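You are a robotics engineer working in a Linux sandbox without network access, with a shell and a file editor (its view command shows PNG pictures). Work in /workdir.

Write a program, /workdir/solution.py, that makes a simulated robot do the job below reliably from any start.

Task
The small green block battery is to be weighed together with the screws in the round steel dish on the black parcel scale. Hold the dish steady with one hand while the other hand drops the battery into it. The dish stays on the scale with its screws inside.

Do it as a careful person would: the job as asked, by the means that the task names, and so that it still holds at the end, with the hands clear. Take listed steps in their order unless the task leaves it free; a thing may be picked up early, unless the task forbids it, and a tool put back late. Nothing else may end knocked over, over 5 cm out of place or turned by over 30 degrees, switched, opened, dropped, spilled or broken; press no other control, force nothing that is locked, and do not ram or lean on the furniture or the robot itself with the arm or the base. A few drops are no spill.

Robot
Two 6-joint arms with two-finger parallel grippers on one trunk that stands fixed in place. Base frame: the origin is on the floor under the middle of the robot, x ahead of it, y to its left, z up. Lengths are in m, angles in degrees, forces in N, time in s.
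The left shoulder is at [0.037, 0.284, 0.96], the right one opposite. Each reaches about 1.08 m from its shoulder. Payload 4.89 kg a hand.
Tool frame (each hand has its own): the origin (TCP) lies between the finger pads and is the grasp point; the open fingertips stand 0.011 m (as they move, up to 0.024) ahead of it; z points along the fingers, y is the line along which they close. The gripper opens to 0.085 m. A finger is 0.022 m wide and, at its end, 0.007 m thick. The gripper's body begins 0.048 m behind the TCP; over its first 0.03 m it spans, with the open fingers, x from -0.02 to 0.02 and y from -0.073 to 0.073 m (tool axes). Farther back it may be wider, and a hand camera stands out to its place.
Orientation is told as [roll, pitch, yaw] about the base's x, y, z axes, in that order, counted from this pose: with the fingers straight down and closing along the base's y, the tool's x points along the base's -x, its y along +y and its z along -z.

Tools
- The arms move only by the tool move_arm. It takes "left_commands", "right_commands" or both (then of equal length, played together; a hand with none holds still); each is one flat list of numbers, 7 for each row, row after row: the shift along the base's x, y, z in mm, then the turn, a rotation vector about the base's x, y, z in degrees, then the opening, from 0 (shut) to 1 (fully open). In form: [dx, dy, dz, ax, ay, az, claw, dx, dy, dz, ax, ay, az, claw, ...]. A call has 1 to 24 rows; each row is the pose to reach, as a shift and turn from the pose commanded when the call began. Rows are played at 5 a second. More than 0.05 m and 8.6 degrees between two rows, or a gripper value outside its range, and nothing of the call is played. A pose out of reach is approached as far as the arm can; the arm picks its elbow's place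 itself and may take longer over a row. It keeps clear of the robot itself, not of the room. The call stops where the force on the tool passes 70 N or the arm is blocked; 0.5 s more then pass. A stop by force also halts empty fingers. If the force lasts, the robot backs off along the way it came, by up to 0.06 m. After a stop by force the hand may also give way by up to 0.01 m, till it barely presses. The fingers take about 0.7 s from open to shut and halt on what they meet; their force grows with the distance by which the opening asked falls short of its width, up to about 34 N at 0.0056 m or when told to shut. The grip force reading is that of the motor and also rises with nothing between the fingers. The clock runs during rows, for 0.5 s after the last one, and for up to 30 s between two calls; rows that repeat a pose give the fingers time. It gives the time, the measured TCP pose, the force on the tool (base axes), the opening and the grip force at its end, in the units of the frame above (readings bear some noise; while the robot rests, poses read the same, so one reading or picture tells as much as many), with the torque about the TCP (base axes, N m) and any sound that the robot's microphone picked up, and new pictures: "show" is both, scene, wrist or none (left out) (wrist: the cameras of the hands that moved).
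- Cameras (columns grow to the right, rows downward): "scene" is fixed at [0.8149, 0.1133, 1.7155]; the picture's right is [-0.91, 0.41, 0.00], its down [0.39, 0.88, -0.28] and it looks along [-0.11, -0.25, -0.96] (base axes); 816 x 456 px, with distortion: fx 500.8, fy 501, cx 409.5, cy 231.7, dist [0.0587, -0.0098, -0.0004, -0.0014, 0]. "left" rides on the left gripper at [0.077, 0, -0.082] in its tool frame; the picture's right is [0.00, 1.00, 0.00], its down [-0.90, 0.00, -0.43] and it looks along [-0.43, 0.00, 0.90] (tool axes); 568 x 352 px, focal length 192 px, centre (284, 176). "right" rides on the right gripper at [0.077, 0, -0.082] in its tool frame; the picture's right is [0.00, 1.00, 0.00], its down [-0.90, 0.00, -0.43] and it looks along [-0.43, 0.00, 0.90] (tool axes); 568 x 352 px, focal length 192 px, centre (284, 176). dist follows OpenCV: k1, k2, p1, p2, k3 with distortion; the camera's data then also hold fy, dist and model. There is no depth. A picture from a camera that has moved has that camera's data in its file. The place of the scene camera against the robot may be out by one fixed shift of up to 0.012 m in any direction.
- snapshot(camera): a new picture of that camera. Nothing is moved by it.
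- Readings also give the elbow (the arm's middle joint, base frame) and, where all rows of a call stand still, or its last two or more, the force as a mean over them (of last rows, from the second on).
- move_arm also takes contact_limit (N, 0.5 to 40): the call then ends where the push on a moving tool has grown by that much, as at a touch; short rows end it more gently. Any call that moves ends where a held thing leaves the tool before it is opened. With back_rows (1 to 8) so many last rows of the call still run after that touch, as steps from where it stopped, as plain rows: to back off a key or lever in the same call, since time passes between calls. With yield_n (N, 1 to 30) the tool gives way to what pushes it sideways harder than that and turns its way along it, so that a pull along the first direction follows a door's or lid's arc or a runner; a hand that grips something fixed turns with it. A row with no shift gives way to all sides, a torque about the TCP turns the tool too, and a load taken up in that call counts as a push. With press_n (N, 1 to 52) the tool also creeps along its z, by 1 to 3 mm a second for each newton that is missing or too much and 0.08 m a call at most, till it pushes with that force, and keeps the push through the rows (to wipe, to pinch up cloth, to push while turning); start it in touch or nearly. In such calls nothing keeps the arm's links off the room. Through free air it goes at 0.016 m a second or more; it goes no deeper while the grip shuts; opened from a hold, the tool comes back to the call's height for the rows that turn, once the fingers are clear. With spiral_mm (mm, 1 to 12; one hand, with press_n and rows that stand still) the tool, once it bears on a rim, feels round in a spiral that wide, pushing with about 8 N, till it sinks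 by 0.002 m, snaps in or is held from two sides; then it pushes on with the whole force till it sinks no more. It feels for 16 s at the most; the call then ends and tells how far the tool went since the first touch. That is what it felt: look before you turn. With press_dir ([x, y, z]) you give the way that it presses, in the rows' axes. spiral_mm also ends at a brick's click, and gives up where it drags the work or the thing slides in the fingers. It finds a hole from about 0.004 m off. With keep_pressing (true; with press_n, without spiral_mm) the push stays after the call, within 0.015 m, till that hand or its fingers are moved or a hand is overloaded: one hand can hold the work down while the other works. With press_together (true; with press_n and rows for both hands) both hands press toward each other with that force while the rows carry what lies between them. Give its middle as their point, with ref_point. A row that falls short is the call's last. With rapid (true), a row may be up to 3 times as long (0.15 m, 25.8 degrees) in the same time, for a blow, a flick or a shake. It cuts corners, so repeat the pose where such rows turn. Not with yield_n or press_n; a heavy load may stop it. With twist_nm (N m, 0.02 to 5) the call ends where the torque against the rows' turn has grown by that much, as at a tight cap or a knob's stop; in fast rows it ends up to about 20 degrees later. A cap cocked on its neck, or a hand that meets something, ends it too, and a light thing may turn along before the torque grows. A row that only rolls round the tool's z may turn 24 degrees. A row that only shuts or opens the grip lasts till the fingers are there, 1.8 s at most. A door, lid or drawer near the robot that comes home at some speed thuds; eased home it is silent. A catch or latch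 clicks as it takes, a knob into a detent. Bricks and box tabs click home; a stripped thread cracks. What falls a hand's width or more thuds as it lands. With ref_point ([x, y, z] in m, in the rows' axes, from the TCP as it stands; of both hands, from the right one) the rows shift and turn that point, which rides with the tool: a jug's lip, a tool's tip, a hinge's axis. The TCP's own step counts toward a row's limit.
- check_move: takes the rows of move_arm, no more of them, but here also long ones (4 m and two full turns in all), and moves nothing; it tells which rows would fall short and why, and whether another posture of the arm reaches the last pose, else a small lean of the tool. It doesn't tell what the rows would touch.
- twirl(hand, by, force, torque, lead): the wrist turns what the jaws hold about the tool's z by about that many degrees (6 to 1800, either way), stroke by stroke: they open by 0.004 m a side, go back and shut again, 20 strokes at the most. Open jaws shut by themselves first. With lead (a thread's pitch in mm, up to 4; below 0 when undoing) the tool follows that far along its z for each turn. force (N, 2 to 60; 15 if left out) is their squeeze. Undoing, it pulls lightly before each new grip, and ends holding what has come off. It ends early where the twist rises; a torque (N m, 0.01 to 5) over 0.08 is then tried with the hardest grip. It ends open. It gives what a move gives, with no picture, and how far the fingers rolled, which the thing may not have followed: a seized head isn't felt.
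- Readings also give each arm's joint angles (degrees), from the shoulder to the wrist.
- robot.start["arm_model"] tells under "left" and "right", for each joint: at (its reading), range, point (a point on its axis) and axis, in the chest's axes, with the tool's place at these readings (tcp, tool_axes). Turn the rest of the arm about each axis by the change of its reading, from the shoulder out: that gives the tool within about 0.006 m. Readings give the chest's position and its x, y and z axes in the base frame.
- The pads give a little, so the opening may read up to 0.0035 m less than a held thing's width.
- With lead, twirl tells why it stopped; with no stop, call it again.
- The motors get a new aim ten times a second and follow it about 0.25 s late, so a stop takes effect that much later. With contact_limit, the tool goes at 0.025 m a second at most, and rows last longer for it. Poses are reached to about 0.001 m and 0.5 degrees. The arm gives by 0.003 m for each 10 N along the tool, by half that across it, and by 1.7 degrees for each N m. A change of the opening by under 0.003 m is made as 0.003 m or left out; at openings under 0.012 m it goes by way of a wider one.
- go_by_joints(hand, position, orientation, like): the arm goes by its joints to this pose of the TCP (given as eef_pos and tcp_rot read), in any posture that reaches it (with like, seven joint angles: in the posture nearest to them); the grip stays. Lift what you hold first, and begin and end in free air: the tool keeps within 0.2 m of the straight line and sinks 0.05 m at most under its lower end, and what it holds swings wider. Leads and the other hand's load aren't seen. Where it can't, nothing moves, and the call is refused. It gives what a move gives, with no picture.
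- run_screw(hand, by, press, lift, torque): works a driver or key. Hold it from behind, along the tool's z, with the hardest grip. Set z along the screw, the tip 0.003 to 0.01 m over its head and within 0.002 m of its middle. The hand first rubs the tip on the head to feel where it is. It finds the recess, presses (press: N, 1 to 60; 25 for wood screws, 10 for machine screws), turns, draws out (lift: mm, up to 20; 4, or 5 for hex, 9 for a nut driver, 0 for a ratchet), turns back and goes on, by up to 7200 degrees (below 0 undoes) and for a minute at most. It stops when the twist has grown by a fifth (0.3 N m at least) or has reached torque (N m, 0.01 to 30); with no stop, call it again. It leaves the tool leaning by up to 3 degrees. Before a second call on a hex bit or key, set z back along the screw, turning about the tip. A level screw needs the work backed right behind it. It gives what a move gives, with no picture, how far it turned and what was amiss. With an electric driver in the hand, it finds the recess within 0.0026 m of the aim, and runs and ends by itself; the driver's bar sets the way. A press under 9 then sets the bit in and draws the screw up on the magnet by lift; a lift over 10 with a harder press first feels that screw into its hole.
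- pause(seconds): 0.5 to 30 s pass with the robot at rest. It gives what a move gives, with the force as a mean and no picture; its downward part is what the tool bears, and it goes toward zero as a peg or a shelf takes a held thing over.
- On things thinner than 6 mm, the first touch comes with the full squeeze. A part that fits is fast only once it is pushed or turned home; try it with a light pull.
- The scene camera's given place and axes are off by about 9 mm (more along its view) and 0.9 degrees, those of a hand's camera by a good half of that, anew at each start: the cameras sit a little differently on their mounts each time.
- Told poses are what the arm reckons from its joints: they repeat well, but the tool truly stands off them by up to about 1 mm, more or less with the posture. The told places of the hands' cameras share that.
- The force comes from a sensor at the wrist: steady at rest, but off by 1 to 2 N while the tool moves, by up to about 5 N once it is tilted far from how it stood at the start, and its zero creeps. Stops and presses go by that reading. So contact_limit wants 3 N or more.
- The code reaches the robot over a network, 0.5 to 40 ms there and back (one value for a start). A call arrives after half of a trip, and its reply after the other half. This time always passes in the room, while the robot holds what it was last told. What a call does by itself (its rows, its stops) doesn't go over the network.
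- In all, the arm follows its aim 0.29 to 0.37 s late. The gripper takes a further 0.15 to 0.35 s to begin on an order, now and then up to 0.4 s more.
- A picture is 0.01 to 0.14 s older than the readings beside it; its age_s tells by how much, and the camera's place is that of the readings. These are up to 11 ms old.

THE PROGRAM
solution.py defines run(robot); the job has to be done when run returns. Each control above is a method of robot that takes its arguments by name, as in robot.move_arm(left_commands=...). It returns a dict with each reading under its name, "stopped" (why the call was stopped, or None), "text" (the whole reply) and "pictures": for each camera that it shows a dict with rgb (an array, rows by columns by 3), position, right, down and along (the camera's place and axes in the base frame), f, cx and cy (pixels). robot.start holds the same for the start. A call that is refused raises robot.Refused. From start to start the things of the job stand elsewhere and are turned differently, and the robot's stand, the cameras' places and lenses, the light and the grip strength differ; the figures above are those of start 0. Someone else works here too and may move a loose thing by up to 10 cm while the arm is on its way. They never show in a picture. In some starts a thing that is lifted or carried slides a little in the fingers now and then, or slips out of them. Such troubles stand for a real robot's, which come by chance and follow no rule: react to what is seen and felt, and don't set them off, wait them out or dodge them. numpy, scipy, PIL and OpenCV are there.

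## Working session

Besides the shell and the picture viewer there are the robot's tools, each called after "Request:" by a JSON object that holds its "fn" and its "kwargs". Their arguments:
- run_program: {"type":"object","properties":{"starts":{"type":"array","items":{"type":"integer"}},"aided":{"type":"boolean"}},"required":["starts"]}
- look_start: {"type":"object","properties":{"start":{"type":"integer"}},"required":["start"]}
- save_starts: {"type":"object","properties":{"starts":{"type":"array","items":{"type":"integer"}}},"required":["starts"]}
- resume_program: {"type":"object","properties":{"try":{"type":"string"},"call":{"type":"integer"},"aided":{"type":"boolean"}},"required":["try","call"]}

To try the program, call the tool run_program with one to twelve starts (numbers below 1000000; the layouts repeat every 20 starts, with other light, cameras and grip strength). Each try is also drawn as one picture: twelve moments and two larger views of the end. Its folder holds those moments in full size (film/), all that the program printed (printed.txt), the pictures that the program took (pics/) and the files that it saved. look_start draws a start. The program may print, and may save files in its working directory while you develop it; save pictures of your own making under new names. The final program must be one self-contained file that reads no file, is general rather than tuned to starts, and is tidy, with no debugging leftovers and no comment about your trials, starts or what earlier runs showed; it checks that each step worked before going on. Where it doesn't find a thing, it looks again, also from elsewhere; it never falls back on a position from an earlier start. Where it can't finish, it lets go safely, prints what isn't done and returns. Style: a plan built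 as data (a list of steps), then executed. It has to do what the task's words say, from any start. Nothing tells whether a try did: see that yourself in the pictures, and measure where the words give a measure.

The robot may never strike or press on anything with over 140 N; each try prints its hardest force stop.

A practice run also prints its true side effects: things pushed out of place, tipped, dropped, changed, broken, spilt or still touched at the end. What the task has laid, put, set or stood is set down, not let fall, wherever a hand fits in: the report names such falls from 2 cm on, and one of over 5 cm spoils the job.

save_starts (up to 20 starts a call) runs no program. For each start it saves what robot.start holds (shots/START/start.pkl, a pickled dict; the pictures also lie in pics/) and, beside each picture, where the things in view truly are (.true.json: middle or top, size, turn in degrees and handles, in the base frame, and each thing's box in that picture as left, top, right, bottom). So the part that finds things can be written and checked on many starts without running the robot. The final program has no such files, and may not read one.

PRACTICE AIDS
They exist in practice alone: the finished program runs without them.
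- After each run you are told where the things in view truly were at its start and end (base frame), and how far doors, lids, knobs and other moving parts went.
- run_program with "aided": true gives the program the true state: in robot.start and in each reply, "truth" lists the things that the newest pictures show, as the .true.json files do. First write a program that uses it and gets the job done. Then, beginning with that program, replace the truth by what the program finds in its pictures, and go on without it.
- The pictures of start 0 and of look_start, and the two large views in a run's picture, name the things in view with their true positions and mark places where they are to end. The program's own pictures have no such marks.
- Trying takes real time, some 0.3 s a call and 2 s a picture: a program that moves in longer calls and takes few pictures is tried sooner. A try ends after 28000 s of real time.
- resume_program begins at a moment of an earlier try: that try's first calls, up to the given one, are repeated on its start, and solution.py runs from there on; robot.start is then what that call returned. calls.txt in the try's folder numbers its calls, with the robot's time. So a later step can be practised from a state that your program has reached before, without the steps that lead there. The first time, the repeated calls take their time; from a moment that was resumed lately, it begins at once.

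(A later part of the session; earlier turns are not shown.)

```bash
cd /workdir; mkdir -p dev view; cat > dev/common.py <<'E'
import json,pickle,numpy as np,cv2
def load(i):
    s=pickle.load(open(f'/workdir/shots/{i}/start.pkl','rb'))
    t={}
    for c in ['left','right','scene']:
        d=json.load(open(f'/workdir/shots/{i}/pics/000_{c}.true.json'))
        for th in d['things']:
            t.setdefault(th['name'],th)
    return s,t
def save(n,rgb): cv2.imwrite(f'/workdir/view/{n}.png',np.ascontiguousarray(rgb[...,::-1]))
E
cd dev; python3 -c "
from common import *
ims=[]
for i in range(20):
    s,t=load(i)
    p=s['pictures']['scene']
    print(i,t['steel parts dish']['centre'],t['steel parts dish']['size'],t['block battery']['centre'],t['block battery']['size'],t['block battery']['yaw'],t['block battery']['tilt'],s['left_eef_pos'],s['right_eef_pos'],s['chest position'],p['position'],p['f'],p['rgb'].shape,s['pictures']['left']['f'],s['pictures']['left']['rgb'].shape)
    ims.append(cv2.resize(p['rgb'],(816,456)))
for k in range(0,20,4):
    save(f'sc{k}',np.vstack([np.hstack(ims[k:k+2]),np.hstack(ims[k+2:k+4])]))
"
```

```text
0 [0.898, 0.1, 0.789] [0.15, 0.146, 0.042] [0.837, -0.24, 0.774] [0.026, 0.018, 0.048] 35.0 0 [0.5202, 0.2076, 1.1012] [0.5053, -0.2427, 1.093] [-0.0001, -0.0001, 0.96] [0.8149 0.1133 1.7155] 500.8 (456, 816, 3) 191.7 (352, 568, 3)
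1 [0.898, 0.1, 0.789] [0.15, 0.146, 0.042] [0.801, -0.078, 0.774] [0.026, 0.018, 0.048] 82.0 0 [0.5763, 0.2579, 1.0511] [0.5413, -0.1441, 1.1183] [0.0001, 0.0001, 0.96] [ 0.9136 -0.0776  1.6897] 562.5 (456, 816, 3) 191.7 (352, 568, 3)
2 [0.898, 0.05, 0.789] [0.15, 0.146, 0.042] [0.984, -0.299, 0.774] [0.026, 0.018, 0.048] -178.0 0 [0.5131, 0.2255, 1.0659] [0.5957, -0.3803, 1.1266] [-0.0001, -0.0003, 0.9601] [ 0.8174 -0.0462  1.7826] 584.7 (456, 816, 3) 191.7 (352, 568, 3)
3 [0.948, 0.05, 0.789] [0.15, 0.146, 0.042] [0.882, -0.293, 0.774] [0.026, 0.018, 0.048] -90.0 0 [0.5871, 0.1623, 1.0441] [0.5674, -0.2675, 1.1276] [0.0001, -0.0, 0.9601] [ 0.9434 -0.2097  1.6999] 532.8 (456, 816, 3) 191.7 (352, 568, 3)
4 [0.948, 0.1, 0.789] [0.15, 0.146, 0.042] [0.847, -0.207, 0.774] [0.026, 0.018, 0.048] -85.0 0 [0.6428, 0.3244, 1.0427] [0.6261, -0.2499, 1.0611] [-0.0002, -0.0, 0.9599] [1.0077 0.1048 1.7107] 581.1 (456, 816, 3) 191.7 (352, 568, 3)
5 [0.948, 0.1, 0.789] [0.15, 0.146, 0.042] [1.029, -0.015, 0.774] [0.026, 0.018, 0.048] 0.0 0 [0.6559, 0.2646, 1.065] [0.6038, -0.2033, 1.0443] [0.0, -0.0001, 0.9602] [ 1.0452 -0.1171  1.6664] 527.3 (456, 816, 3) 191.7 (352, 568, 3)
6 [0.948, 0.1, 0.789] [0.15, 0.146, 0.042] [1.017, -0.325, 0.774] [0.026, 0.018, 0.048] 179.0 0 [0.6317, 0.2599, 1.1256] [0.6103, -0.3147, 1.0898] [0.0001, 0.0001, 0.96] [0.9267 0.0437 1.7698] 521.8 (456, 816, 3) 191.7 (352, 568, 3)
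7 [0.998, 0.1, 0.789] [0.15, 0.146, 0.042] [0.964, -0.16, 0.774] [0.026, 0.018, 0.048] 62.0 0 [0.625, 0.2102, 1.1057] [0.5172, -0.2155, 1.1201] [0.0, 0.0001, 0.96] [1.0227 0.1446 1.7215] 466.4 (456, 816, 3) 191.7 (352, 568, 3)
8 [0.998, 0.1, 0.789] [0.15, 0.146, 0.042] [0.896, -0.193, 0.774] [0.026, 0.018, 0.048] -75.0 0 [0.6261, 0.3104, 1.0861] [0.5134, -0.2233, 1.1313] [-0.0001, -0.0001, 0.9601] [0.7855 0.2366 1.7839] 610.9 (456, 816, 3) 191.7 (352, 568, 3)
9 [0.948, 0.15, 0.789] [0.15, 0.146, 0.042] [0.819, 0.003, 0.774] [0.026, 0.018, 0.048] 81.0 0 [0.6247, 0.3765, 1.0803] [0.642, -0.2533, 1.106] [-0.0, 0.0, 0.96] [ 1.0395 -0.0221  1.7212] 523.6 (456, 816, 3) 191.7 (352, 568, 3)
10 [0.948, 0.05, 0.789] [0.15, 0.146, 0.042] [0.872, -0.322, 0.774] [0.026, 0.018, 0.048] 81.0 0 [0.5365, 0.1614, 1.1255] [0.6045, -0.3094, 1.0524] [-0.0001, -0.0, 0.9601] [0.7656 0.0094 1.7633] 475.1 (456, 816, 3) 191.7 (352, 568, 3)
11 [0.948, 0.15, 0.789] [0.15, 0.146, 0.042] [0.982, -0.081, 0.774] [0.026, 0.018, 0.048] 64.0 0 [0.6696, 0.4238, 1.0959] [0.5406, -0.1485, 1.0961] [0.0, 0.0002, 0.96] [1.0155 0.2867 1.7336] 522.0 (456, 816, 3) 191.7 (352, 568, 3)
12 [0.898, 0.1, 0.789] [0.15, 0.146, 0.042] [0.993, -0.114, 0.774] [0.026, 0.018, 0.048] 105.0 0 [0.6432, 0.2513, 1.0803] [0.5383, -0.1561, 1.0709] [0.0, -0.0001, 0.9601] [0.9338 0.0503 2.0548] 610.9 (456, 816, 3) 191.7 (352, 568, 3)
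13 [0.948, 0.15, 0.789] [0.15, 0.146, 0.042] [0.869, -0.062, 0.774] [0.026, 0.018, 0.048] -98.0 0 [0.5598, 0.2749, 1.0711] [0.6197, -0.2728, 1.0886] [0.0001, 0.0001, 0.9601] [ 0.8007 -0.0528  1.7569] 610.9 (456, 816, 3) 191.7 (352, 568, 3)
14 [0.998, 0.05, 0.789] [0.15, 0.146, 0.042] [0.951, -0.132, 0.774] [0.026, 0.018, 0.048] -44.0 0 [0.509, 0.2355, 1.0922] [0.5222, -0.2035, 1.1078] [0.0002, 0.0, 0.9598] [0.883  0.078  1.7567] 462.0 (456, 816, 3) 191.7 (352, 568, 3)
15 [0.898, 0.1, 0.789] [0.15, 0.146, 0.042] [0.87, -0.042, 0.774] [0.026, 0.018, 0.048] 66.0 0 [0.5122, 0.2271, 1.1144] [0.5825, -0.175, 1.1248] [0.0, 0.0001, 0.96] [0.6879 0.1251 1.7176] 610.9 (456, 816, 3) 191.7 (352, 568, 3)
16 [0.948, 0.1, 0.789] [0.15, 0.146, 0.042] [0.879, -0.229, 0.774] [0.026, 0.018, 0.048] -32.0 0 [0.5327, 0.1744, 1.0998] [0.5297, -0.1837, 1.0847] [0.0001, 0.0, 0.9601] [ 1.009  -0.0329  1.6972] 509.6 (456, 816, 3) 191.7 (352, 568, 3)
17 [0.948, 0.15, 0.789] [0.15, 0.146, 0.042] [0.899, -0.083, 0.774] [0.026, 0.018, 0.048] -74.0 0 [0.6383, 0.292, 1.0643] [0.5377, -0.1583, 1.1205] [-0.0002, 0.0001, 0.9602] [1.1118 0.041  2.0516] 610.9 (456, 816, 3) 191.7 (352, 568, 3)
18 [0.948, 0.15, 0.789] [0.15, 0.146, 0.042] [0.866, -0.231, 0.774] [0.026, 0.018, 0.048] 125.0 0 [0.6047, 0.2057, 1.0277] [0.5162, -0.2175, 1.1186] [-0.0001, -0.0, 0.9599] [ 0.8272 -0.0042  1.7451] 453.6 (456, 816, 3) 191.7 (352, 568, 3)
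19 [0.898, 0.1, 0.789] [0.15, 0.146, 0.042] [0.767, -0.176, 0.774] [0.026, 0.018, 0.048] 31.0 0 [0.58, 0.1983, 1.0721] [0.5273, -0.1899, 1.074] [-0.0, -0.0001, 0.9601] [8.4010e-01 1.2000e-03 1.6899e+00] 555.4 (456, 816, 3) 191.7 (352, 568, 3)
```

View /workdir/view/sc0.png

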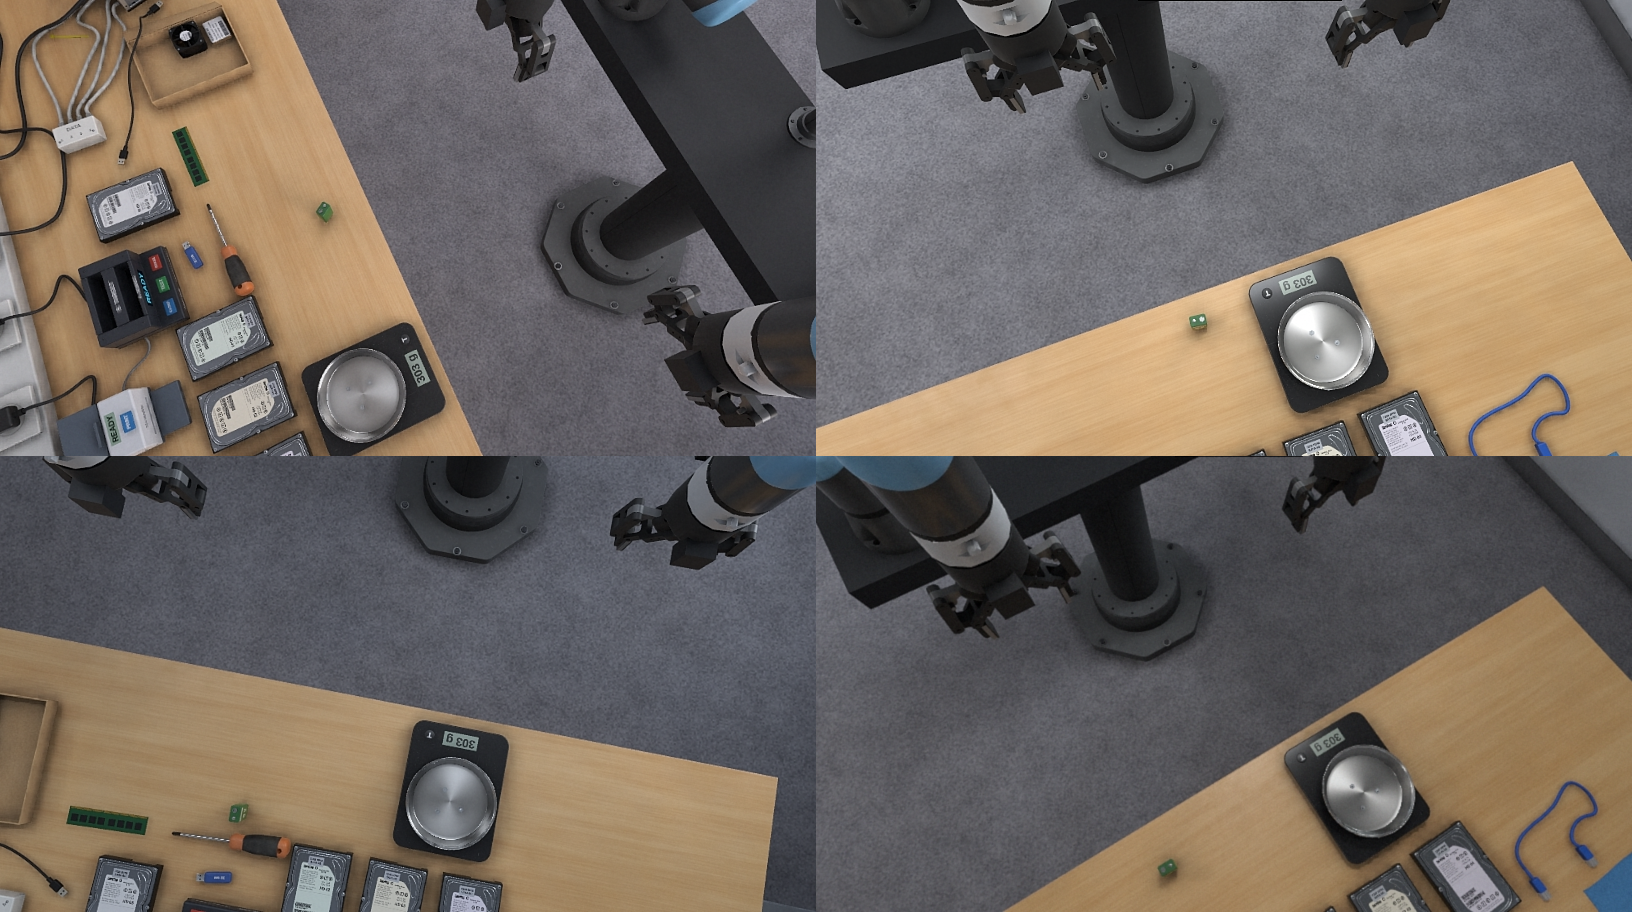

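View /workdir/view/sc4.png

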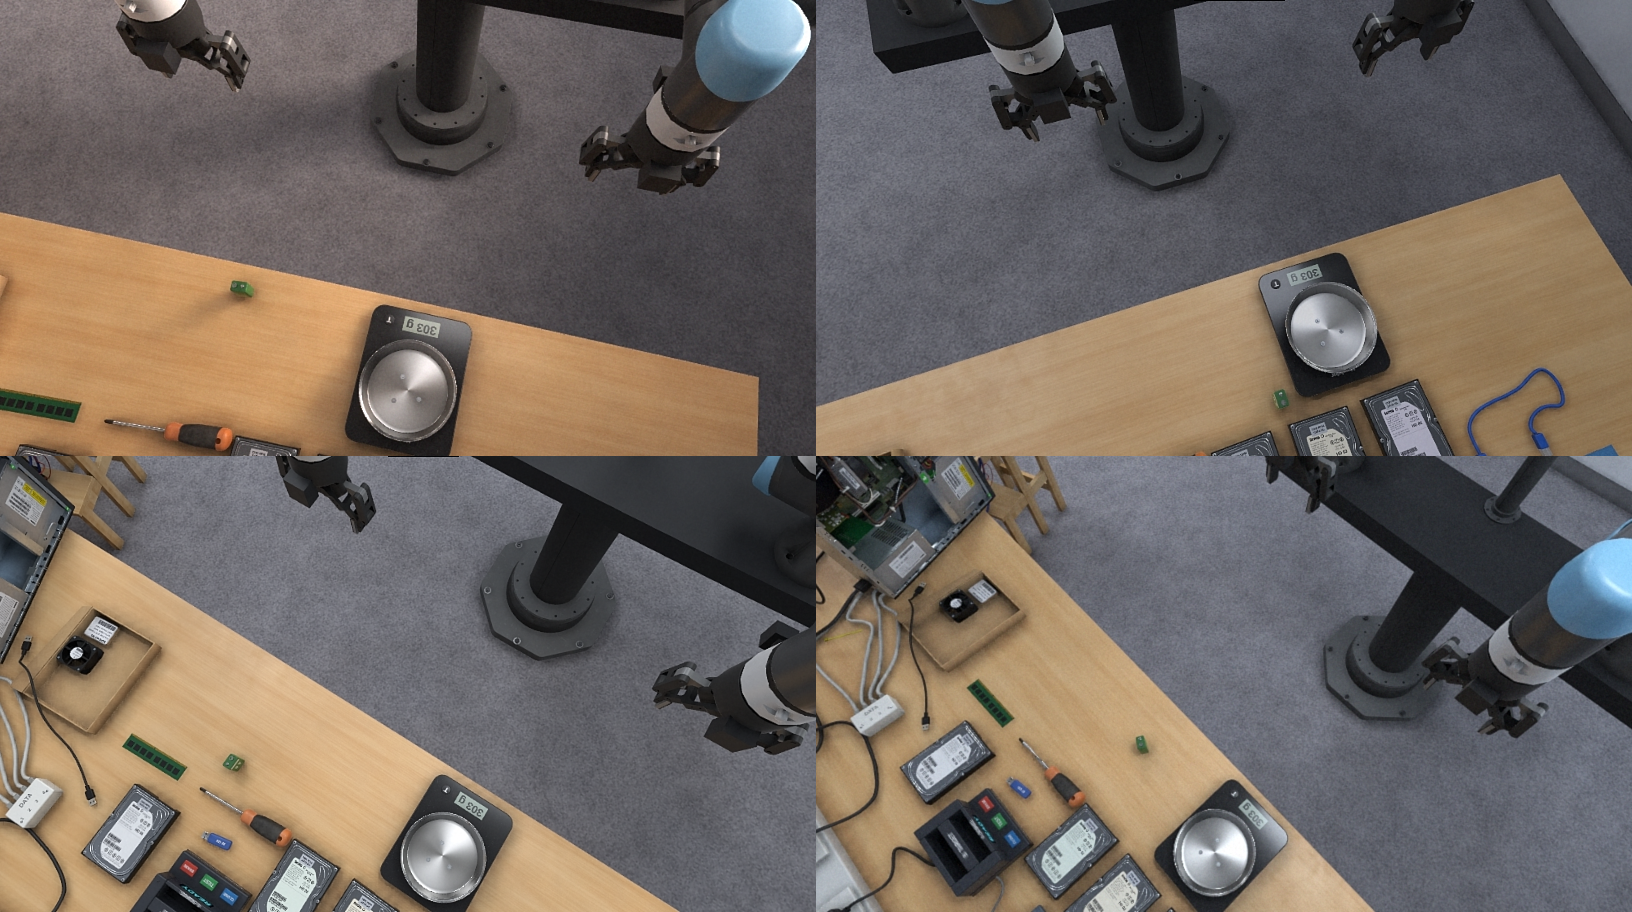

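```bash
cd /workdir/dev; python3 -c "
from common import *
D=[];B=[]
for i in range(20):
    s,t=load(i)
    p=s['pictures']['scene']['rgb']
    d=json.load(open(f'/workdir/shots/{i}/pics/000_scene.true.json'))
    pp=cv2.copyMakeBorder(p,100,100,100,100,0)
    for th in d['things']:
        if 'box' not in th: continue
        b=th['box'];cx=(b[0]+b[2])//2+100;cy=(b[1]+b[3])//2+100
        if 'dish' in th['name']: D.append(cv2.resize(pp[cy-65:cy+65,cx-65:cx+65],None,fx=3,fy=3,interpolation=cv2.INTER_CUBIC))
        if 'battery' in th['name']: B.append(cv2.resize(pp[cy-25:cy+25,cx-25:cx+25],None,fx=6,fy=6,interpolation=cv2.INTER_CUBIC))
print(len(D),len(B))
save('dishes',np.vstack([np.hstack(D[k:k+4]) for k in range(0,12,4)]))
save('bats',np.vstack([np.hstack(B[k:k+5]) for k in range(0,20,5)]))
"
```

```text
20 20
```

View /workdir/view/dishes.png

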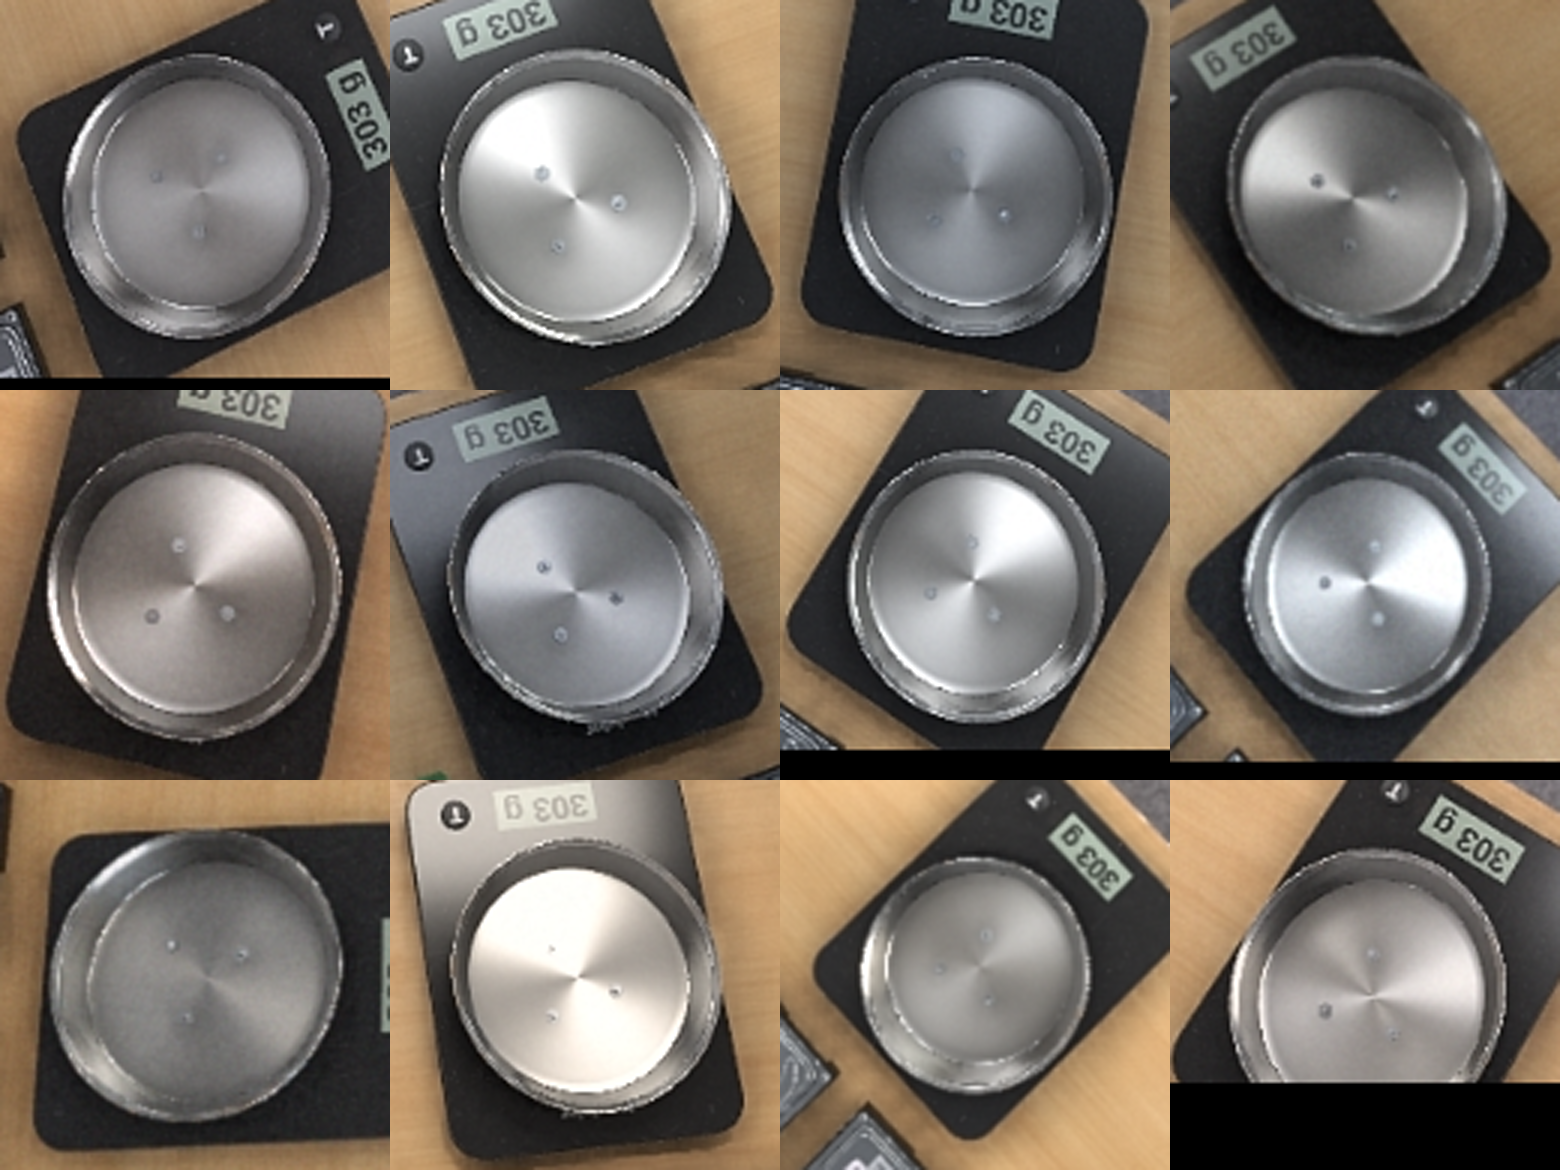

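View /workdir/view/bats.png

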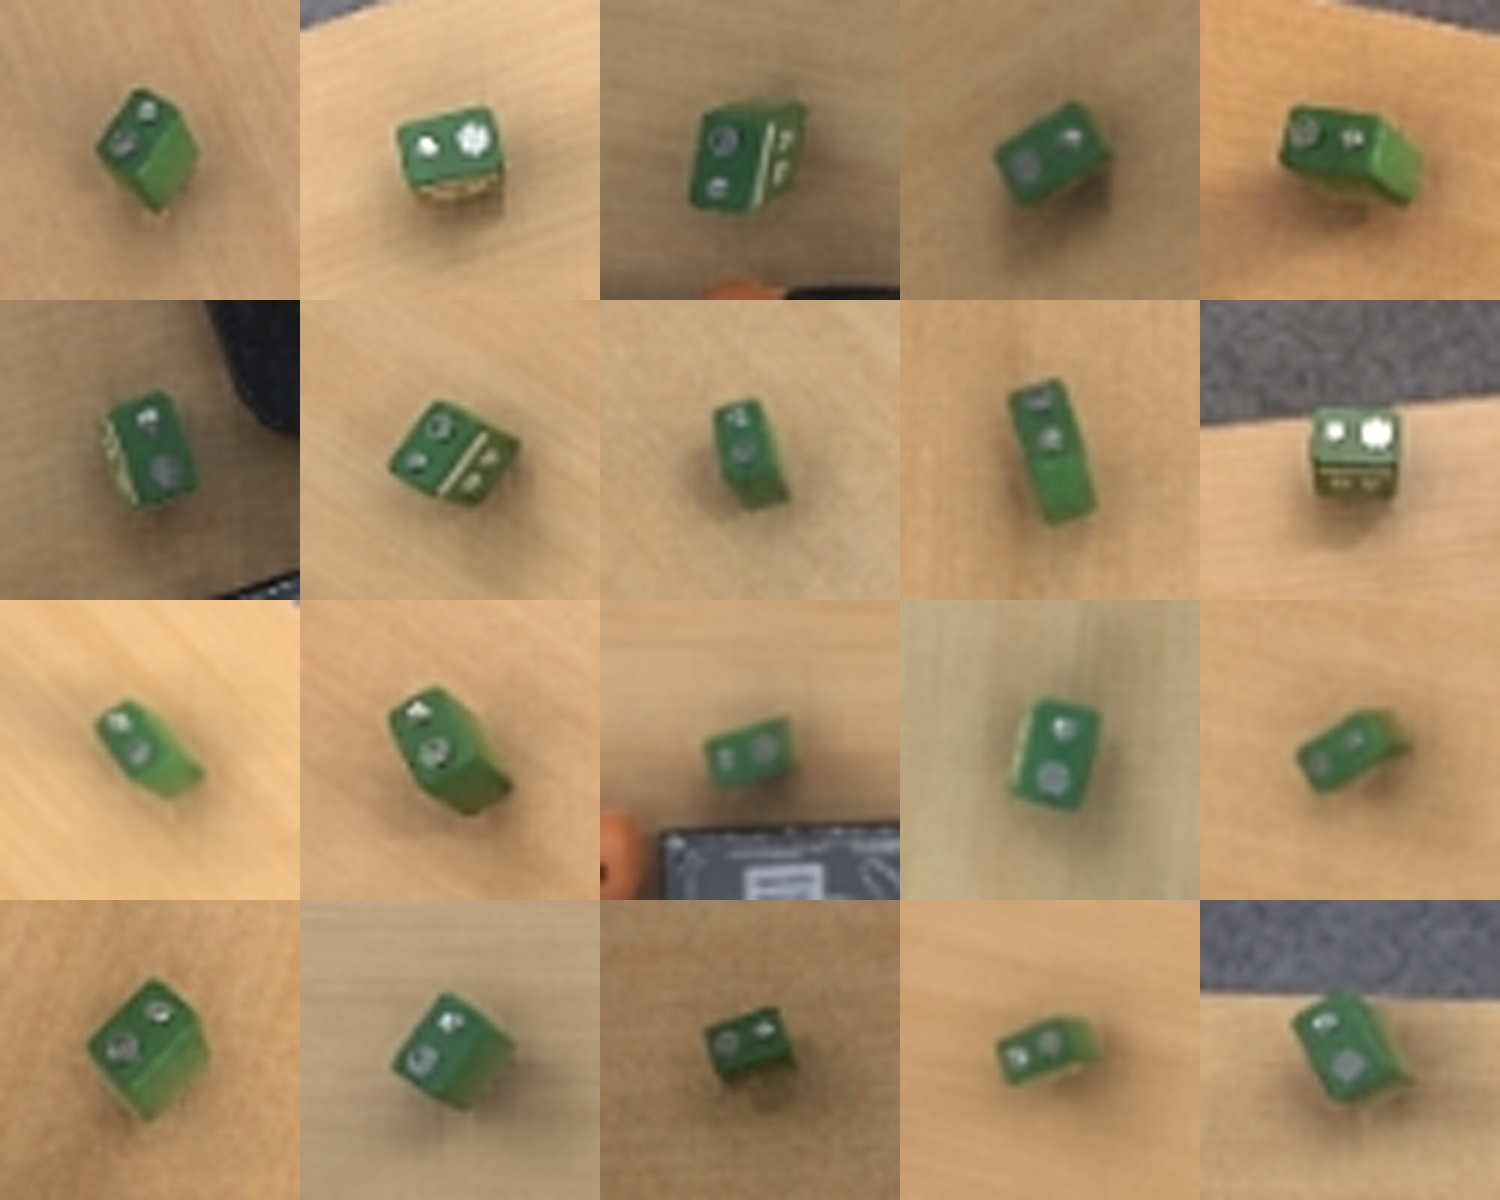

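```bash
cd /workdir/dev; cat > kin.py <<'E'
import numpy as np
from scipy.spatial.transform import Rotation as Rot
DOWN=np.diag([-1.,1.,-1.])
def rv(v): return Rot.from_rotvec(v).as_matrix()
class Arm:
    def __init__(s,start,hand):
        m=start['arm_model'][hand]
        C=np.array(start['chest axes']).T; c=np.array(start['chest position'])
        keep=[i for i,a in enumerate(m['axis']) if np.linalg.norm(a)>.5]
        s.keep=keep
        s.at=np.radians(m['at'])[keep]; s.lim=np.radians(m['range'])[keep]
        s.pt=np.array(m['point'])[keep]@C.T+c; s.ax=np.array(m['axis'])[keep]@C.T
        s.ax/=np.linalg.norm(s.ax,axis=1)[:,None]
        s.p0=C@m['tcp']+c; s.R0=C@np.array(m['tool_axes']).T
    def fk(s,q):
        R=np.eye(3);t=np.zeros(3);P=[];A=[]
        for p,a,d in zip(s.pt,s.ax,q-s.at):
            P.append(R@p+t);A.append(R@a)
            r=rv(a*d); t=t+R@(p-r@p); R=R@r
        return R@s.p0+t,R@s.R0,np.array(P),np.array(A)
    def ik(s,p,R,q=None):
        q=s.at.copy() if q is None else q.copy()
        lim=s.lim.copy(); lim[2,0]=np.radians(12)
        for _ in range(80):
            x,X,P,A=s.fk(q)
            e=np.r_[p-x,.3*Rot.from_matrix(R@X.T).as_rotvec()]
            if np.linalg.norm(e)<3e-4: return q
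            J=np.vstack([np.cross(A,x-P).T,.3*A.T])
            d=J.T@np.linalg.solve(J@J.T+1e-5*np.eye(6),e)
            q=np.clip(q+d*min(1,.3/np.abs(d).max()),lim[:,0],lim[:,1])
        return None
def tool(az,tilt):
    return Rot.from_euler('yz',[-tilt,az],degrees=True).as_matrix()@DOWN
E
python3 -c "
from common import *
from kin import *
for i in range(20):
    s,t=load(i)
    A=Arm(s,'right');L=Arm(s,'left')
    b=np.array(t['block battery']['centre']);yaw=t['block battery']['yaw']
    d=np.array(t['steel parts dish']['centre'])
    out=[]
    for k in range(4):
        az=(yaw+90*k+180)%360-180
        if abs(az-25)>100: continue
        for tilt in range(0,70,5):
            q=A.ik(b+[0,0,.012],tool(az,tilt))
            if q is not None: out.append((az,k%2,tilt));break
        else: out.append((az,k%2,None))
    pl=[]
    u=d[:2]-[.06,-.42];a0=np.degrees(np.arctan2(u[1],u[0]));u/=np.linalg.norm(u)
    for r in (0,.04):
      for az in (a0,a0+20):
        for tilt in range(0,70,5):
            q=A.ik(np.r_[d[:2]-r*u,.85],tool(az,tilt))
            if q is not None: pl.append((r,round(az),tilt));break
        else: pl.append((r,round(az),None))
    print(i,b[:2],out,'|',d[:2],pl)
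"
```

```text
0 [ 0.837 -0.24 ] [(35.0, 0, 0), (125.0, 1, 0), (-55.0, 1, 0)] | [0.898 0.1  ] [(0, 32, 20), (0, 52, 20), (0.04, 32, 10), (0.04, 52, 10)]
1 [ 0.801 -0.078] [(82.0, 0, 0), (-8.0, 1, 0)] | [0.898 0.1  ] [(0, 32, 20), (0, 52, 20), (0.04, 32, 10), (0.04, 52, 10)]
2 [ 0.984 -0.299] [(2.0, 0, 5), (92.0, 1, None)] | [0.898 0.05 ] [(0, 29, 15), (0, 49, 15), (0.04, 29, 5), (0.04, 49, 5)]
3 [ 0.882 -0.293] [(0.0, 1, 0), (90.0, 0, 0)] | [0.948 0.05 ] [(0, 28, 25), (0, 48, 25), (0.04, 28, 15), (0.04, 48, 15)]
4 [ 0.847 -0.207] [(5.0, 1, 0), (95.0, 0, 0)] | [0.948 0.1  ] [(0, 30, 35), (0, 50, 35), (0.04, 30, 20), (0.04, 50, 20)]
5 [ 1.029 -0.015] [(0.0, 0, 50), (90.0, 1, None)] | [0.948 0.1  ] [(0, 30, 35), (0, 50, 35), (0.04, 30, 20), (0.04, 50, 20)]
6 [ 1.017 -0.325] [(-1.0, 0, 15), (89.0, 1, None)] | [0.948 0.1  ] [(0, 30, 35), (0, 50, 35), (0.04, 30, 20), (0.04, 50, 20)]
7 [ 0.964 -0.16 ] [(62.0, 0, 10), (-28.0, 1, 10)] | [0.998 0.1  ] [(0, 29, 55), (0, 49, None), (0.04, 29, 35), (0.04, 49, 35)]
8 [ 0.896 -0.193] [(-75.0, 0, 0), (15.0, 1, 0), (105.0, 0, 0)] | [0.998 0.1  ] [(0, 29, 55), (0, 49, None), (0.04, 29, 35), (0.04, 49, 35)]
9 [0.819 0.003] [(81.0, 0, 0), (-9.0, 1, 0)] | [0.948 0.15 ] [(0, 33, 45), (0, 53, 45), (0.04, 33, 30), (0.04, 53, 30)]
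10 [ 0.872 -0.322] [(81.0, 0, 0), (-9.0, 1, 0)] | [0.948 0.05 ] [(0, 28, 25), (0, 48, 25), (0.04, 28, 15), (0.04, 48, 15)]
11 [ 0.982 -0.081] [(64.0, 0, 25), (-26.0, 1, 25)] | [0.948 0.15 ] [(0, 33, 45), (0, 53, 45), (0.04, 33, 30), (0.04, 53, 30)]
12 [ 0.993 -0.114] [(105.0, 0, None), (-75.0, 0, None), (15.0, 1, 20)] | [0.898 0.1  ] [(0, 32, 20), (0, 52, 20), (0.04, 32, 10), (0.04, 52, 10)]
13 [ 0.869 -0.062] [(-8.0, 1, 0), (82.0, 0, 0)] | [0.948 0.15 ] [(0, 33, 40), (0, 53, 45), (0.04, 33, 30), (0.04, 53, 30)]
14 [ 0.951 -0.132] [(-44.0, 0, 10), (46.0, 1, 5)] | [0.998 0.05 ] [(0, 27, 40), (0, 47, 45), (0.04, 27, 25), (0.04, 47, 30)]
15 [ 0.87  -0.042] [(66.0, 0, 0), (-24.0, 1, 0)] | [0.898 0.1  ] [(0, 32, 20), (0, 52, 20), (0.04, 32, 10), (0.04, 52, 10)]
16 [ 0.879 -0.229] [(-32.0, 0, 0), (58.0, 1, 0)] | [0.948 0.1  ] [(0, 30, 35), (0, 50, 35), (0.04, 30, 20), (0.04, 50, 20)]
17 [ 0.899 -0.083] [(-74.0, 0, 0), (16.0, 1, 0), (106.0, 0, 0)] | [0.948 0.15 ] [(0, 33, 45), (0, 53, 45), (0.04, 33, 30), (0.04, 53, 30)]
18 [ 0.866 -0.231] [(125.0, 0, 0), (-55.0, 0, 0), (35.0, 1, 0)] | [0.948 0.15 ] [(0, 33, 45), (0, 53, 45), (0.04, 33, 30), (0.04, 53, 30)]
19 [ 0.767 -0.176] [(31.0, 0, 0), (121.0, 1, 0), (-59.0, 1, 0)] | [0.898 0.1  ] [(0, 32, 20), (0, 52, 20), (0.04, 32, 10), (0.04, 52, 10)]
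```

```bash
cd /workdir; cat > dev/explore_lib.py <<'E'
import pickle, numpy as np
from scipy.spatial.transform import Rotation as Rot
DOWN=np.diag([-1.,1.,-1.])
def tool(az,tilt): return Rot.from_euler('yz',[-tilt,az],degrees=True).as_matrix()@DOWN
class Rig:
    def __init__(s,robot):
        s.r=robot; s.last=robot.start; s.claw={'left':1.,'right':1.}; s.log=[robot.start]
    def pose(s,h):
        return np.array(s.last[h+'_eef_pos']), Rot.from_euler('xyz',s.last[h+'_tcp_rot'],degrees=True).as_matrix()@DOWN
    def go(s,goals,step=.035,show='none',**kw):
        n=1;D={}
        for h,(p,R,c) in goals.items():
            p0,R0=s.pose(h)
            d=(p-p0) if p is not None else np.zeros(3)
            w=np.degrees(Rot.from_matrix(R@R0.T).as_rotvec()) if R is not None else np.zeros(3)
            if c is not None: s.claw[h]=c
            D[h]=(d,w); n=max(n,int(np.ceil(max(np.linalg.norm(d)/step,np.linalg.norm(w)/7))))
        done=0
        while done<n:
            m=min(24,n-done)
            a={h+'_commands':[float(v) for k in range(1,m+1) for v in (*(d*1000*k/n),*(w*k/n),s.claw[h])] for h,(d,w) in D.items()}
            done+=m
            s.last=s.r.move_arm(**a,show=show if done==n else 'none',**kw)
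            if s.last['stopped']: break
        s.log.append(s.last)
        print('--',{h:(None if g[0] is None else np.round(g[0],4).tolist()) for h,g in goals.items()}); print(s.last['text'])
        return s.last
    def dump(s): pickle.dump(s.log,open('log.pkl','wb'))
E
cat dev/explore_lib.py > solution.py; cat >> solution.py <<'E'
def run(robot):
    g=Rig(robot)
    print(robot.start['truth'])
    T={t['name']:t for t in (robot.start['truth'] if isinstance(robot.start['truth'],list) else [])}
    d=np.array([0.898,0.1,0.81]); b=np.array([0.837,-0.24,0.798])
    # hand shape, seen from the side by the scene camera
    Rs=np.array([[0,0,1.],[1,0,0],[0,1,0]])
    g.go({'right':(np.array([.75,-.15,1.2]),tool(0,0),1)})
    g.go({'right':(np.array([.85,-.05,1.25]),tool(0,80),1)},show='both')
    R=tool(0,80)@Rot.from_euler('z',90,degrees=True).as_matrix()
    g.go({'right':(None,R,.5)},show='both')
    g.go({'right':(np.array([.75,-.2,1.1]),tool(0,10),1)})
    R=tool(20,15)
    g.go({'right':(b-.12*R[:,2],R,1),'left':(d+[-.0,.03,.13],tool(0,10),1)},show='both')
    phi=np.radians(90); u=np.array([np.cos(phi),np.sin(phi),0])
    RL=Rot.from_rotvec(np.radians(20)*np.cross([0,0,1],u)).as_matrix()@tool(0,0)
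    rim=d+u*.0725
    R=tool(35,15)
    g.go({'right':(b-.06*R[:,2],R,.6),'left':(rim-.06*RL[:,2],RL,.4)},show='both')
    g.go({'left':(rim-.008*RL[:,2],RL,.4)},show='both',contact_limit=5)
    g.go({'left':(None,None,0)},show='both')
    print(robot.pause(seconds=1)['text'])
    g.go({'right':(b,R,.6)},show='both',contact_limit=5)
    g.go({'right':(None,None,0)},show='both')
    g.go({'right':(b+[0,0,.085],R,0)},show='both')
    p=d+[0.005,-.038,0]
    g.go({'right':(p+[0,0,.073],R,0)},show='both')
    g.go({'right':(p+[0,0,.015],R,0)},show='both',contact_limit=3)
    g.go({'right':(None,None,.45)},show='both')
    g.go({'right':(p+[-.02,-.02,.11],None,None)},show='both')
    g.go({'left':(None,None,.4)},show='both')
    g.go({'left':(rim-.1*RL[:,2],None,None)},show='both')
    g.dump()
E
```

```text
(no output)
```

Request:
{"fn": "run_program", "kwargs": {"starts": [0], "aided": true}}

```text
start 0: the program ran to its end; ended at 42 s after 18 calls; force stops 0; side effects: none; picture: runs/002_start0/film.png
truly, at the start (base frame, m): steel parts dish middle [0.898, 0.1, 0.789], turned -90.0 degrees; block battery middle [0.837, -0.24, 0.774], turned 35.0 degrees
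truly, at the end (base frame, m): steel parts dish middle [0.898, 0.1, 0.789], turned -90.0 degrees; block battery middle [0.903, 0.062, 0.806], turned 35.0 degrees; case screw middle [0.88, 0.088, 0.786], turned 10.0 degrees; case screw middle [0.918, 0.082, 0.786], turned 125.0 degrees; case screw middle [0.908, 0.12, 0.786], turned -70.0 degrees; parcel scale middle [0.88, 0.1, 0.759], turned -90.0 degrees; parcel scale tare button middle [0.794, 0.045, 0.769], slid to -0.0 (shut 0.0, open 0.002); hard drive middle [1.092, 0.165, 0.76], turned -89.0 degrees; hard drive middle [1.093, 0.034, 0.76], turned -91.0 degrees; patch lead middle [1.103, 0.359, 0.753]; hard drive middle [1.092, -0.095, 0.76], turned -89.0 degrees; right patch plug middle [1.168, 0.26, 0.757], turned -90.0 degrees; left patch plug middle [1.168, 0.36, 0.757], turned -90.0 degrees; cross screwdriver middle [1.035, -0.255, 0.765], turned -86.0 degrees; dock clone button middle [1.159, -0.185, 0.777], slid to -0.0 (shut 0.0, open 0.002); label print button middle [1.255, -0.02, 0.822], slid to -0.0 (shut 0.0, open 0.002)
truly, parts that move: parcel scale tare button slides from 0 (shut) to 2 (open) mm: -0 at the start, -0 to -0 on the way, -0 at the end; dock test button slides from 0 (shut) to 2 (open) mm: -0 at the start, -0 to -0 on the way, -0 at the end; dock erase button slides from 0 (shut) to 2 (open) mm: -0 at the start, -0 to -0 on the way, -0 at the end; dock clone button slides from 0 (shut) to 2 (open) mm: -0 at the start, -0 to -0 on the way, -0 at the end; label print button slides from 0 (shut) to 2 (open) mm: -0 at the start, -0 to -0 on the way, -0 at the end
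st axes: [[1.0, 0.0, 0.0], [0.0, 1.0, 0.0], [0.0, 0.0, 1.0]]
-- {'right': [0.883, 0.042, 0.92]}
clock: 38.8
left_eef_pos: [0.8979, 0.1747, 0.817]
left_tcp_rot: [-19.7, 0.0, -0.1]
left_wrist_force: [-1.4, 0.5, 0.0]
left_moment: [-0.04, -0.18, 0.01]
left_opening: 0.0052
left_finger_force: 32.1
left_joint angles: [2.0, 60.8, 0.0, 47.6, 109.1, 70.3, 2.1]
left_elbow: [0.431, 0.4001, 1.1672]
right_eef_pos: [0.8829, 0.0423, 0.9199]
right_tcp_rot: [0.0, -14.8, 34.7]
right_wrist_force: [-0.7, 0.3, -0.4]
right_moment: [-0.02, -0.11, -0.02]
right_opening: 0.0384
right_finger_force: 0.1
right_joint angles: [20.2, 64.5, 0.0, 27.5, 106.3, 86.3, -14.1]
right_elbow: [0.417, -0.281, 1.143]
right joints allow a turn about the tool's z of: [190.0, -160.0]
chest position: [-0.0001, -0.0001, 0.96]
chest axes: [[1.0, -0.0001, 0.0], [0.0001, 1.0, 0.0], [0.0, 0.0, 1.0]]
-- {'left': None}
clock: 40.4
left_eef_pos: [0.8979, 0.1747, 0.817]
left_tcp_rot: [-19.7, 0.0, -0.1]
left_wrist_force: [-1.1, 0.3, 0.1]
left_mean force: [-0.95, 0.36, -0.1]
left_moment: [-0.06, -0.16, 0.06]
left_opening: 0.034
left_finger_force: 0.1
left_joint angles: [2.0, 60.8, 0.0, 47.6, 109.1, 70.3, 2.1]
left_elbow: [0.431, 0.4001, 1.1672]
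right_eef_pos: [0.883, 0.0424, 0.92]
right_tcp_rot: [0.1, -14.7, 34.7]
right_wrist_force: [-0.3, 0.3, -0.4]
right_mean force: [-0.38, 0.31, -0.42]
right_moment: [0.0, -0.07, -0.02]
right_opening: 0.0384
right_finger_force: 0.0
right_joint angles: [20.2, 64.6, 0.0, 27.3, 106.1, 86.3, -14.1]
right_elbow: [0.4179, -0.281, 1.142]
left joints allow a turn about the tool's z of: [170.0, -170.0]
chest position: [-0.0001, -0.0001, 0.96]
chest axes: [[1.0, 0.0, 0.0], [0.0, 1.0, 0.0], [0.0, 0.0, 1.0]]
-- {'left': [0.898, 0.2067, 0.904]}
clock: 41.7
left_eef_pos: [0.898, 0.2064, 0.9042]
left_tcp_rot: [-19.7, -0.1, 0.0]
left_wrist_force: [-0.3, -0.1, -0.2]
left_moment: [-0.03, -0.06, 0.01]
left_opening: 0.034
left_finger_force: 0.0
left_joint angles: [-0.1, 55.7, 0.0, 44.2, 99.9, 70.3, -0.2]
left_elbow: [0.411, 0.4139, 1.1988]
right_eef_pos: [0.8829, 0.0425, 0.9201]
right_tcp_rot: [0.1, -14.7, 34.7]
right_wrist_force: [-0.4, -0.2, -0.6]
right_moment: [0.07, -0.08, 0.0]
right_opening: 0.0384
right_finger_force: 0.1
right_joint angles: [20.2, 64.6, 0.0, 27.3, 106.1, 86.3, -14.1]
right_elbow: [0.4179, -0.281, 1.142]
left joints allow a turn about the tool's z of: [170.0, -170.0]
chest position: [-0.0002, -0.0001, 0.96]
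chest axes: [[1.0, 0.0, 0.0001], [0.0, 1.0, 0.0], [-0.0001, 0.0, 1.0]]
```

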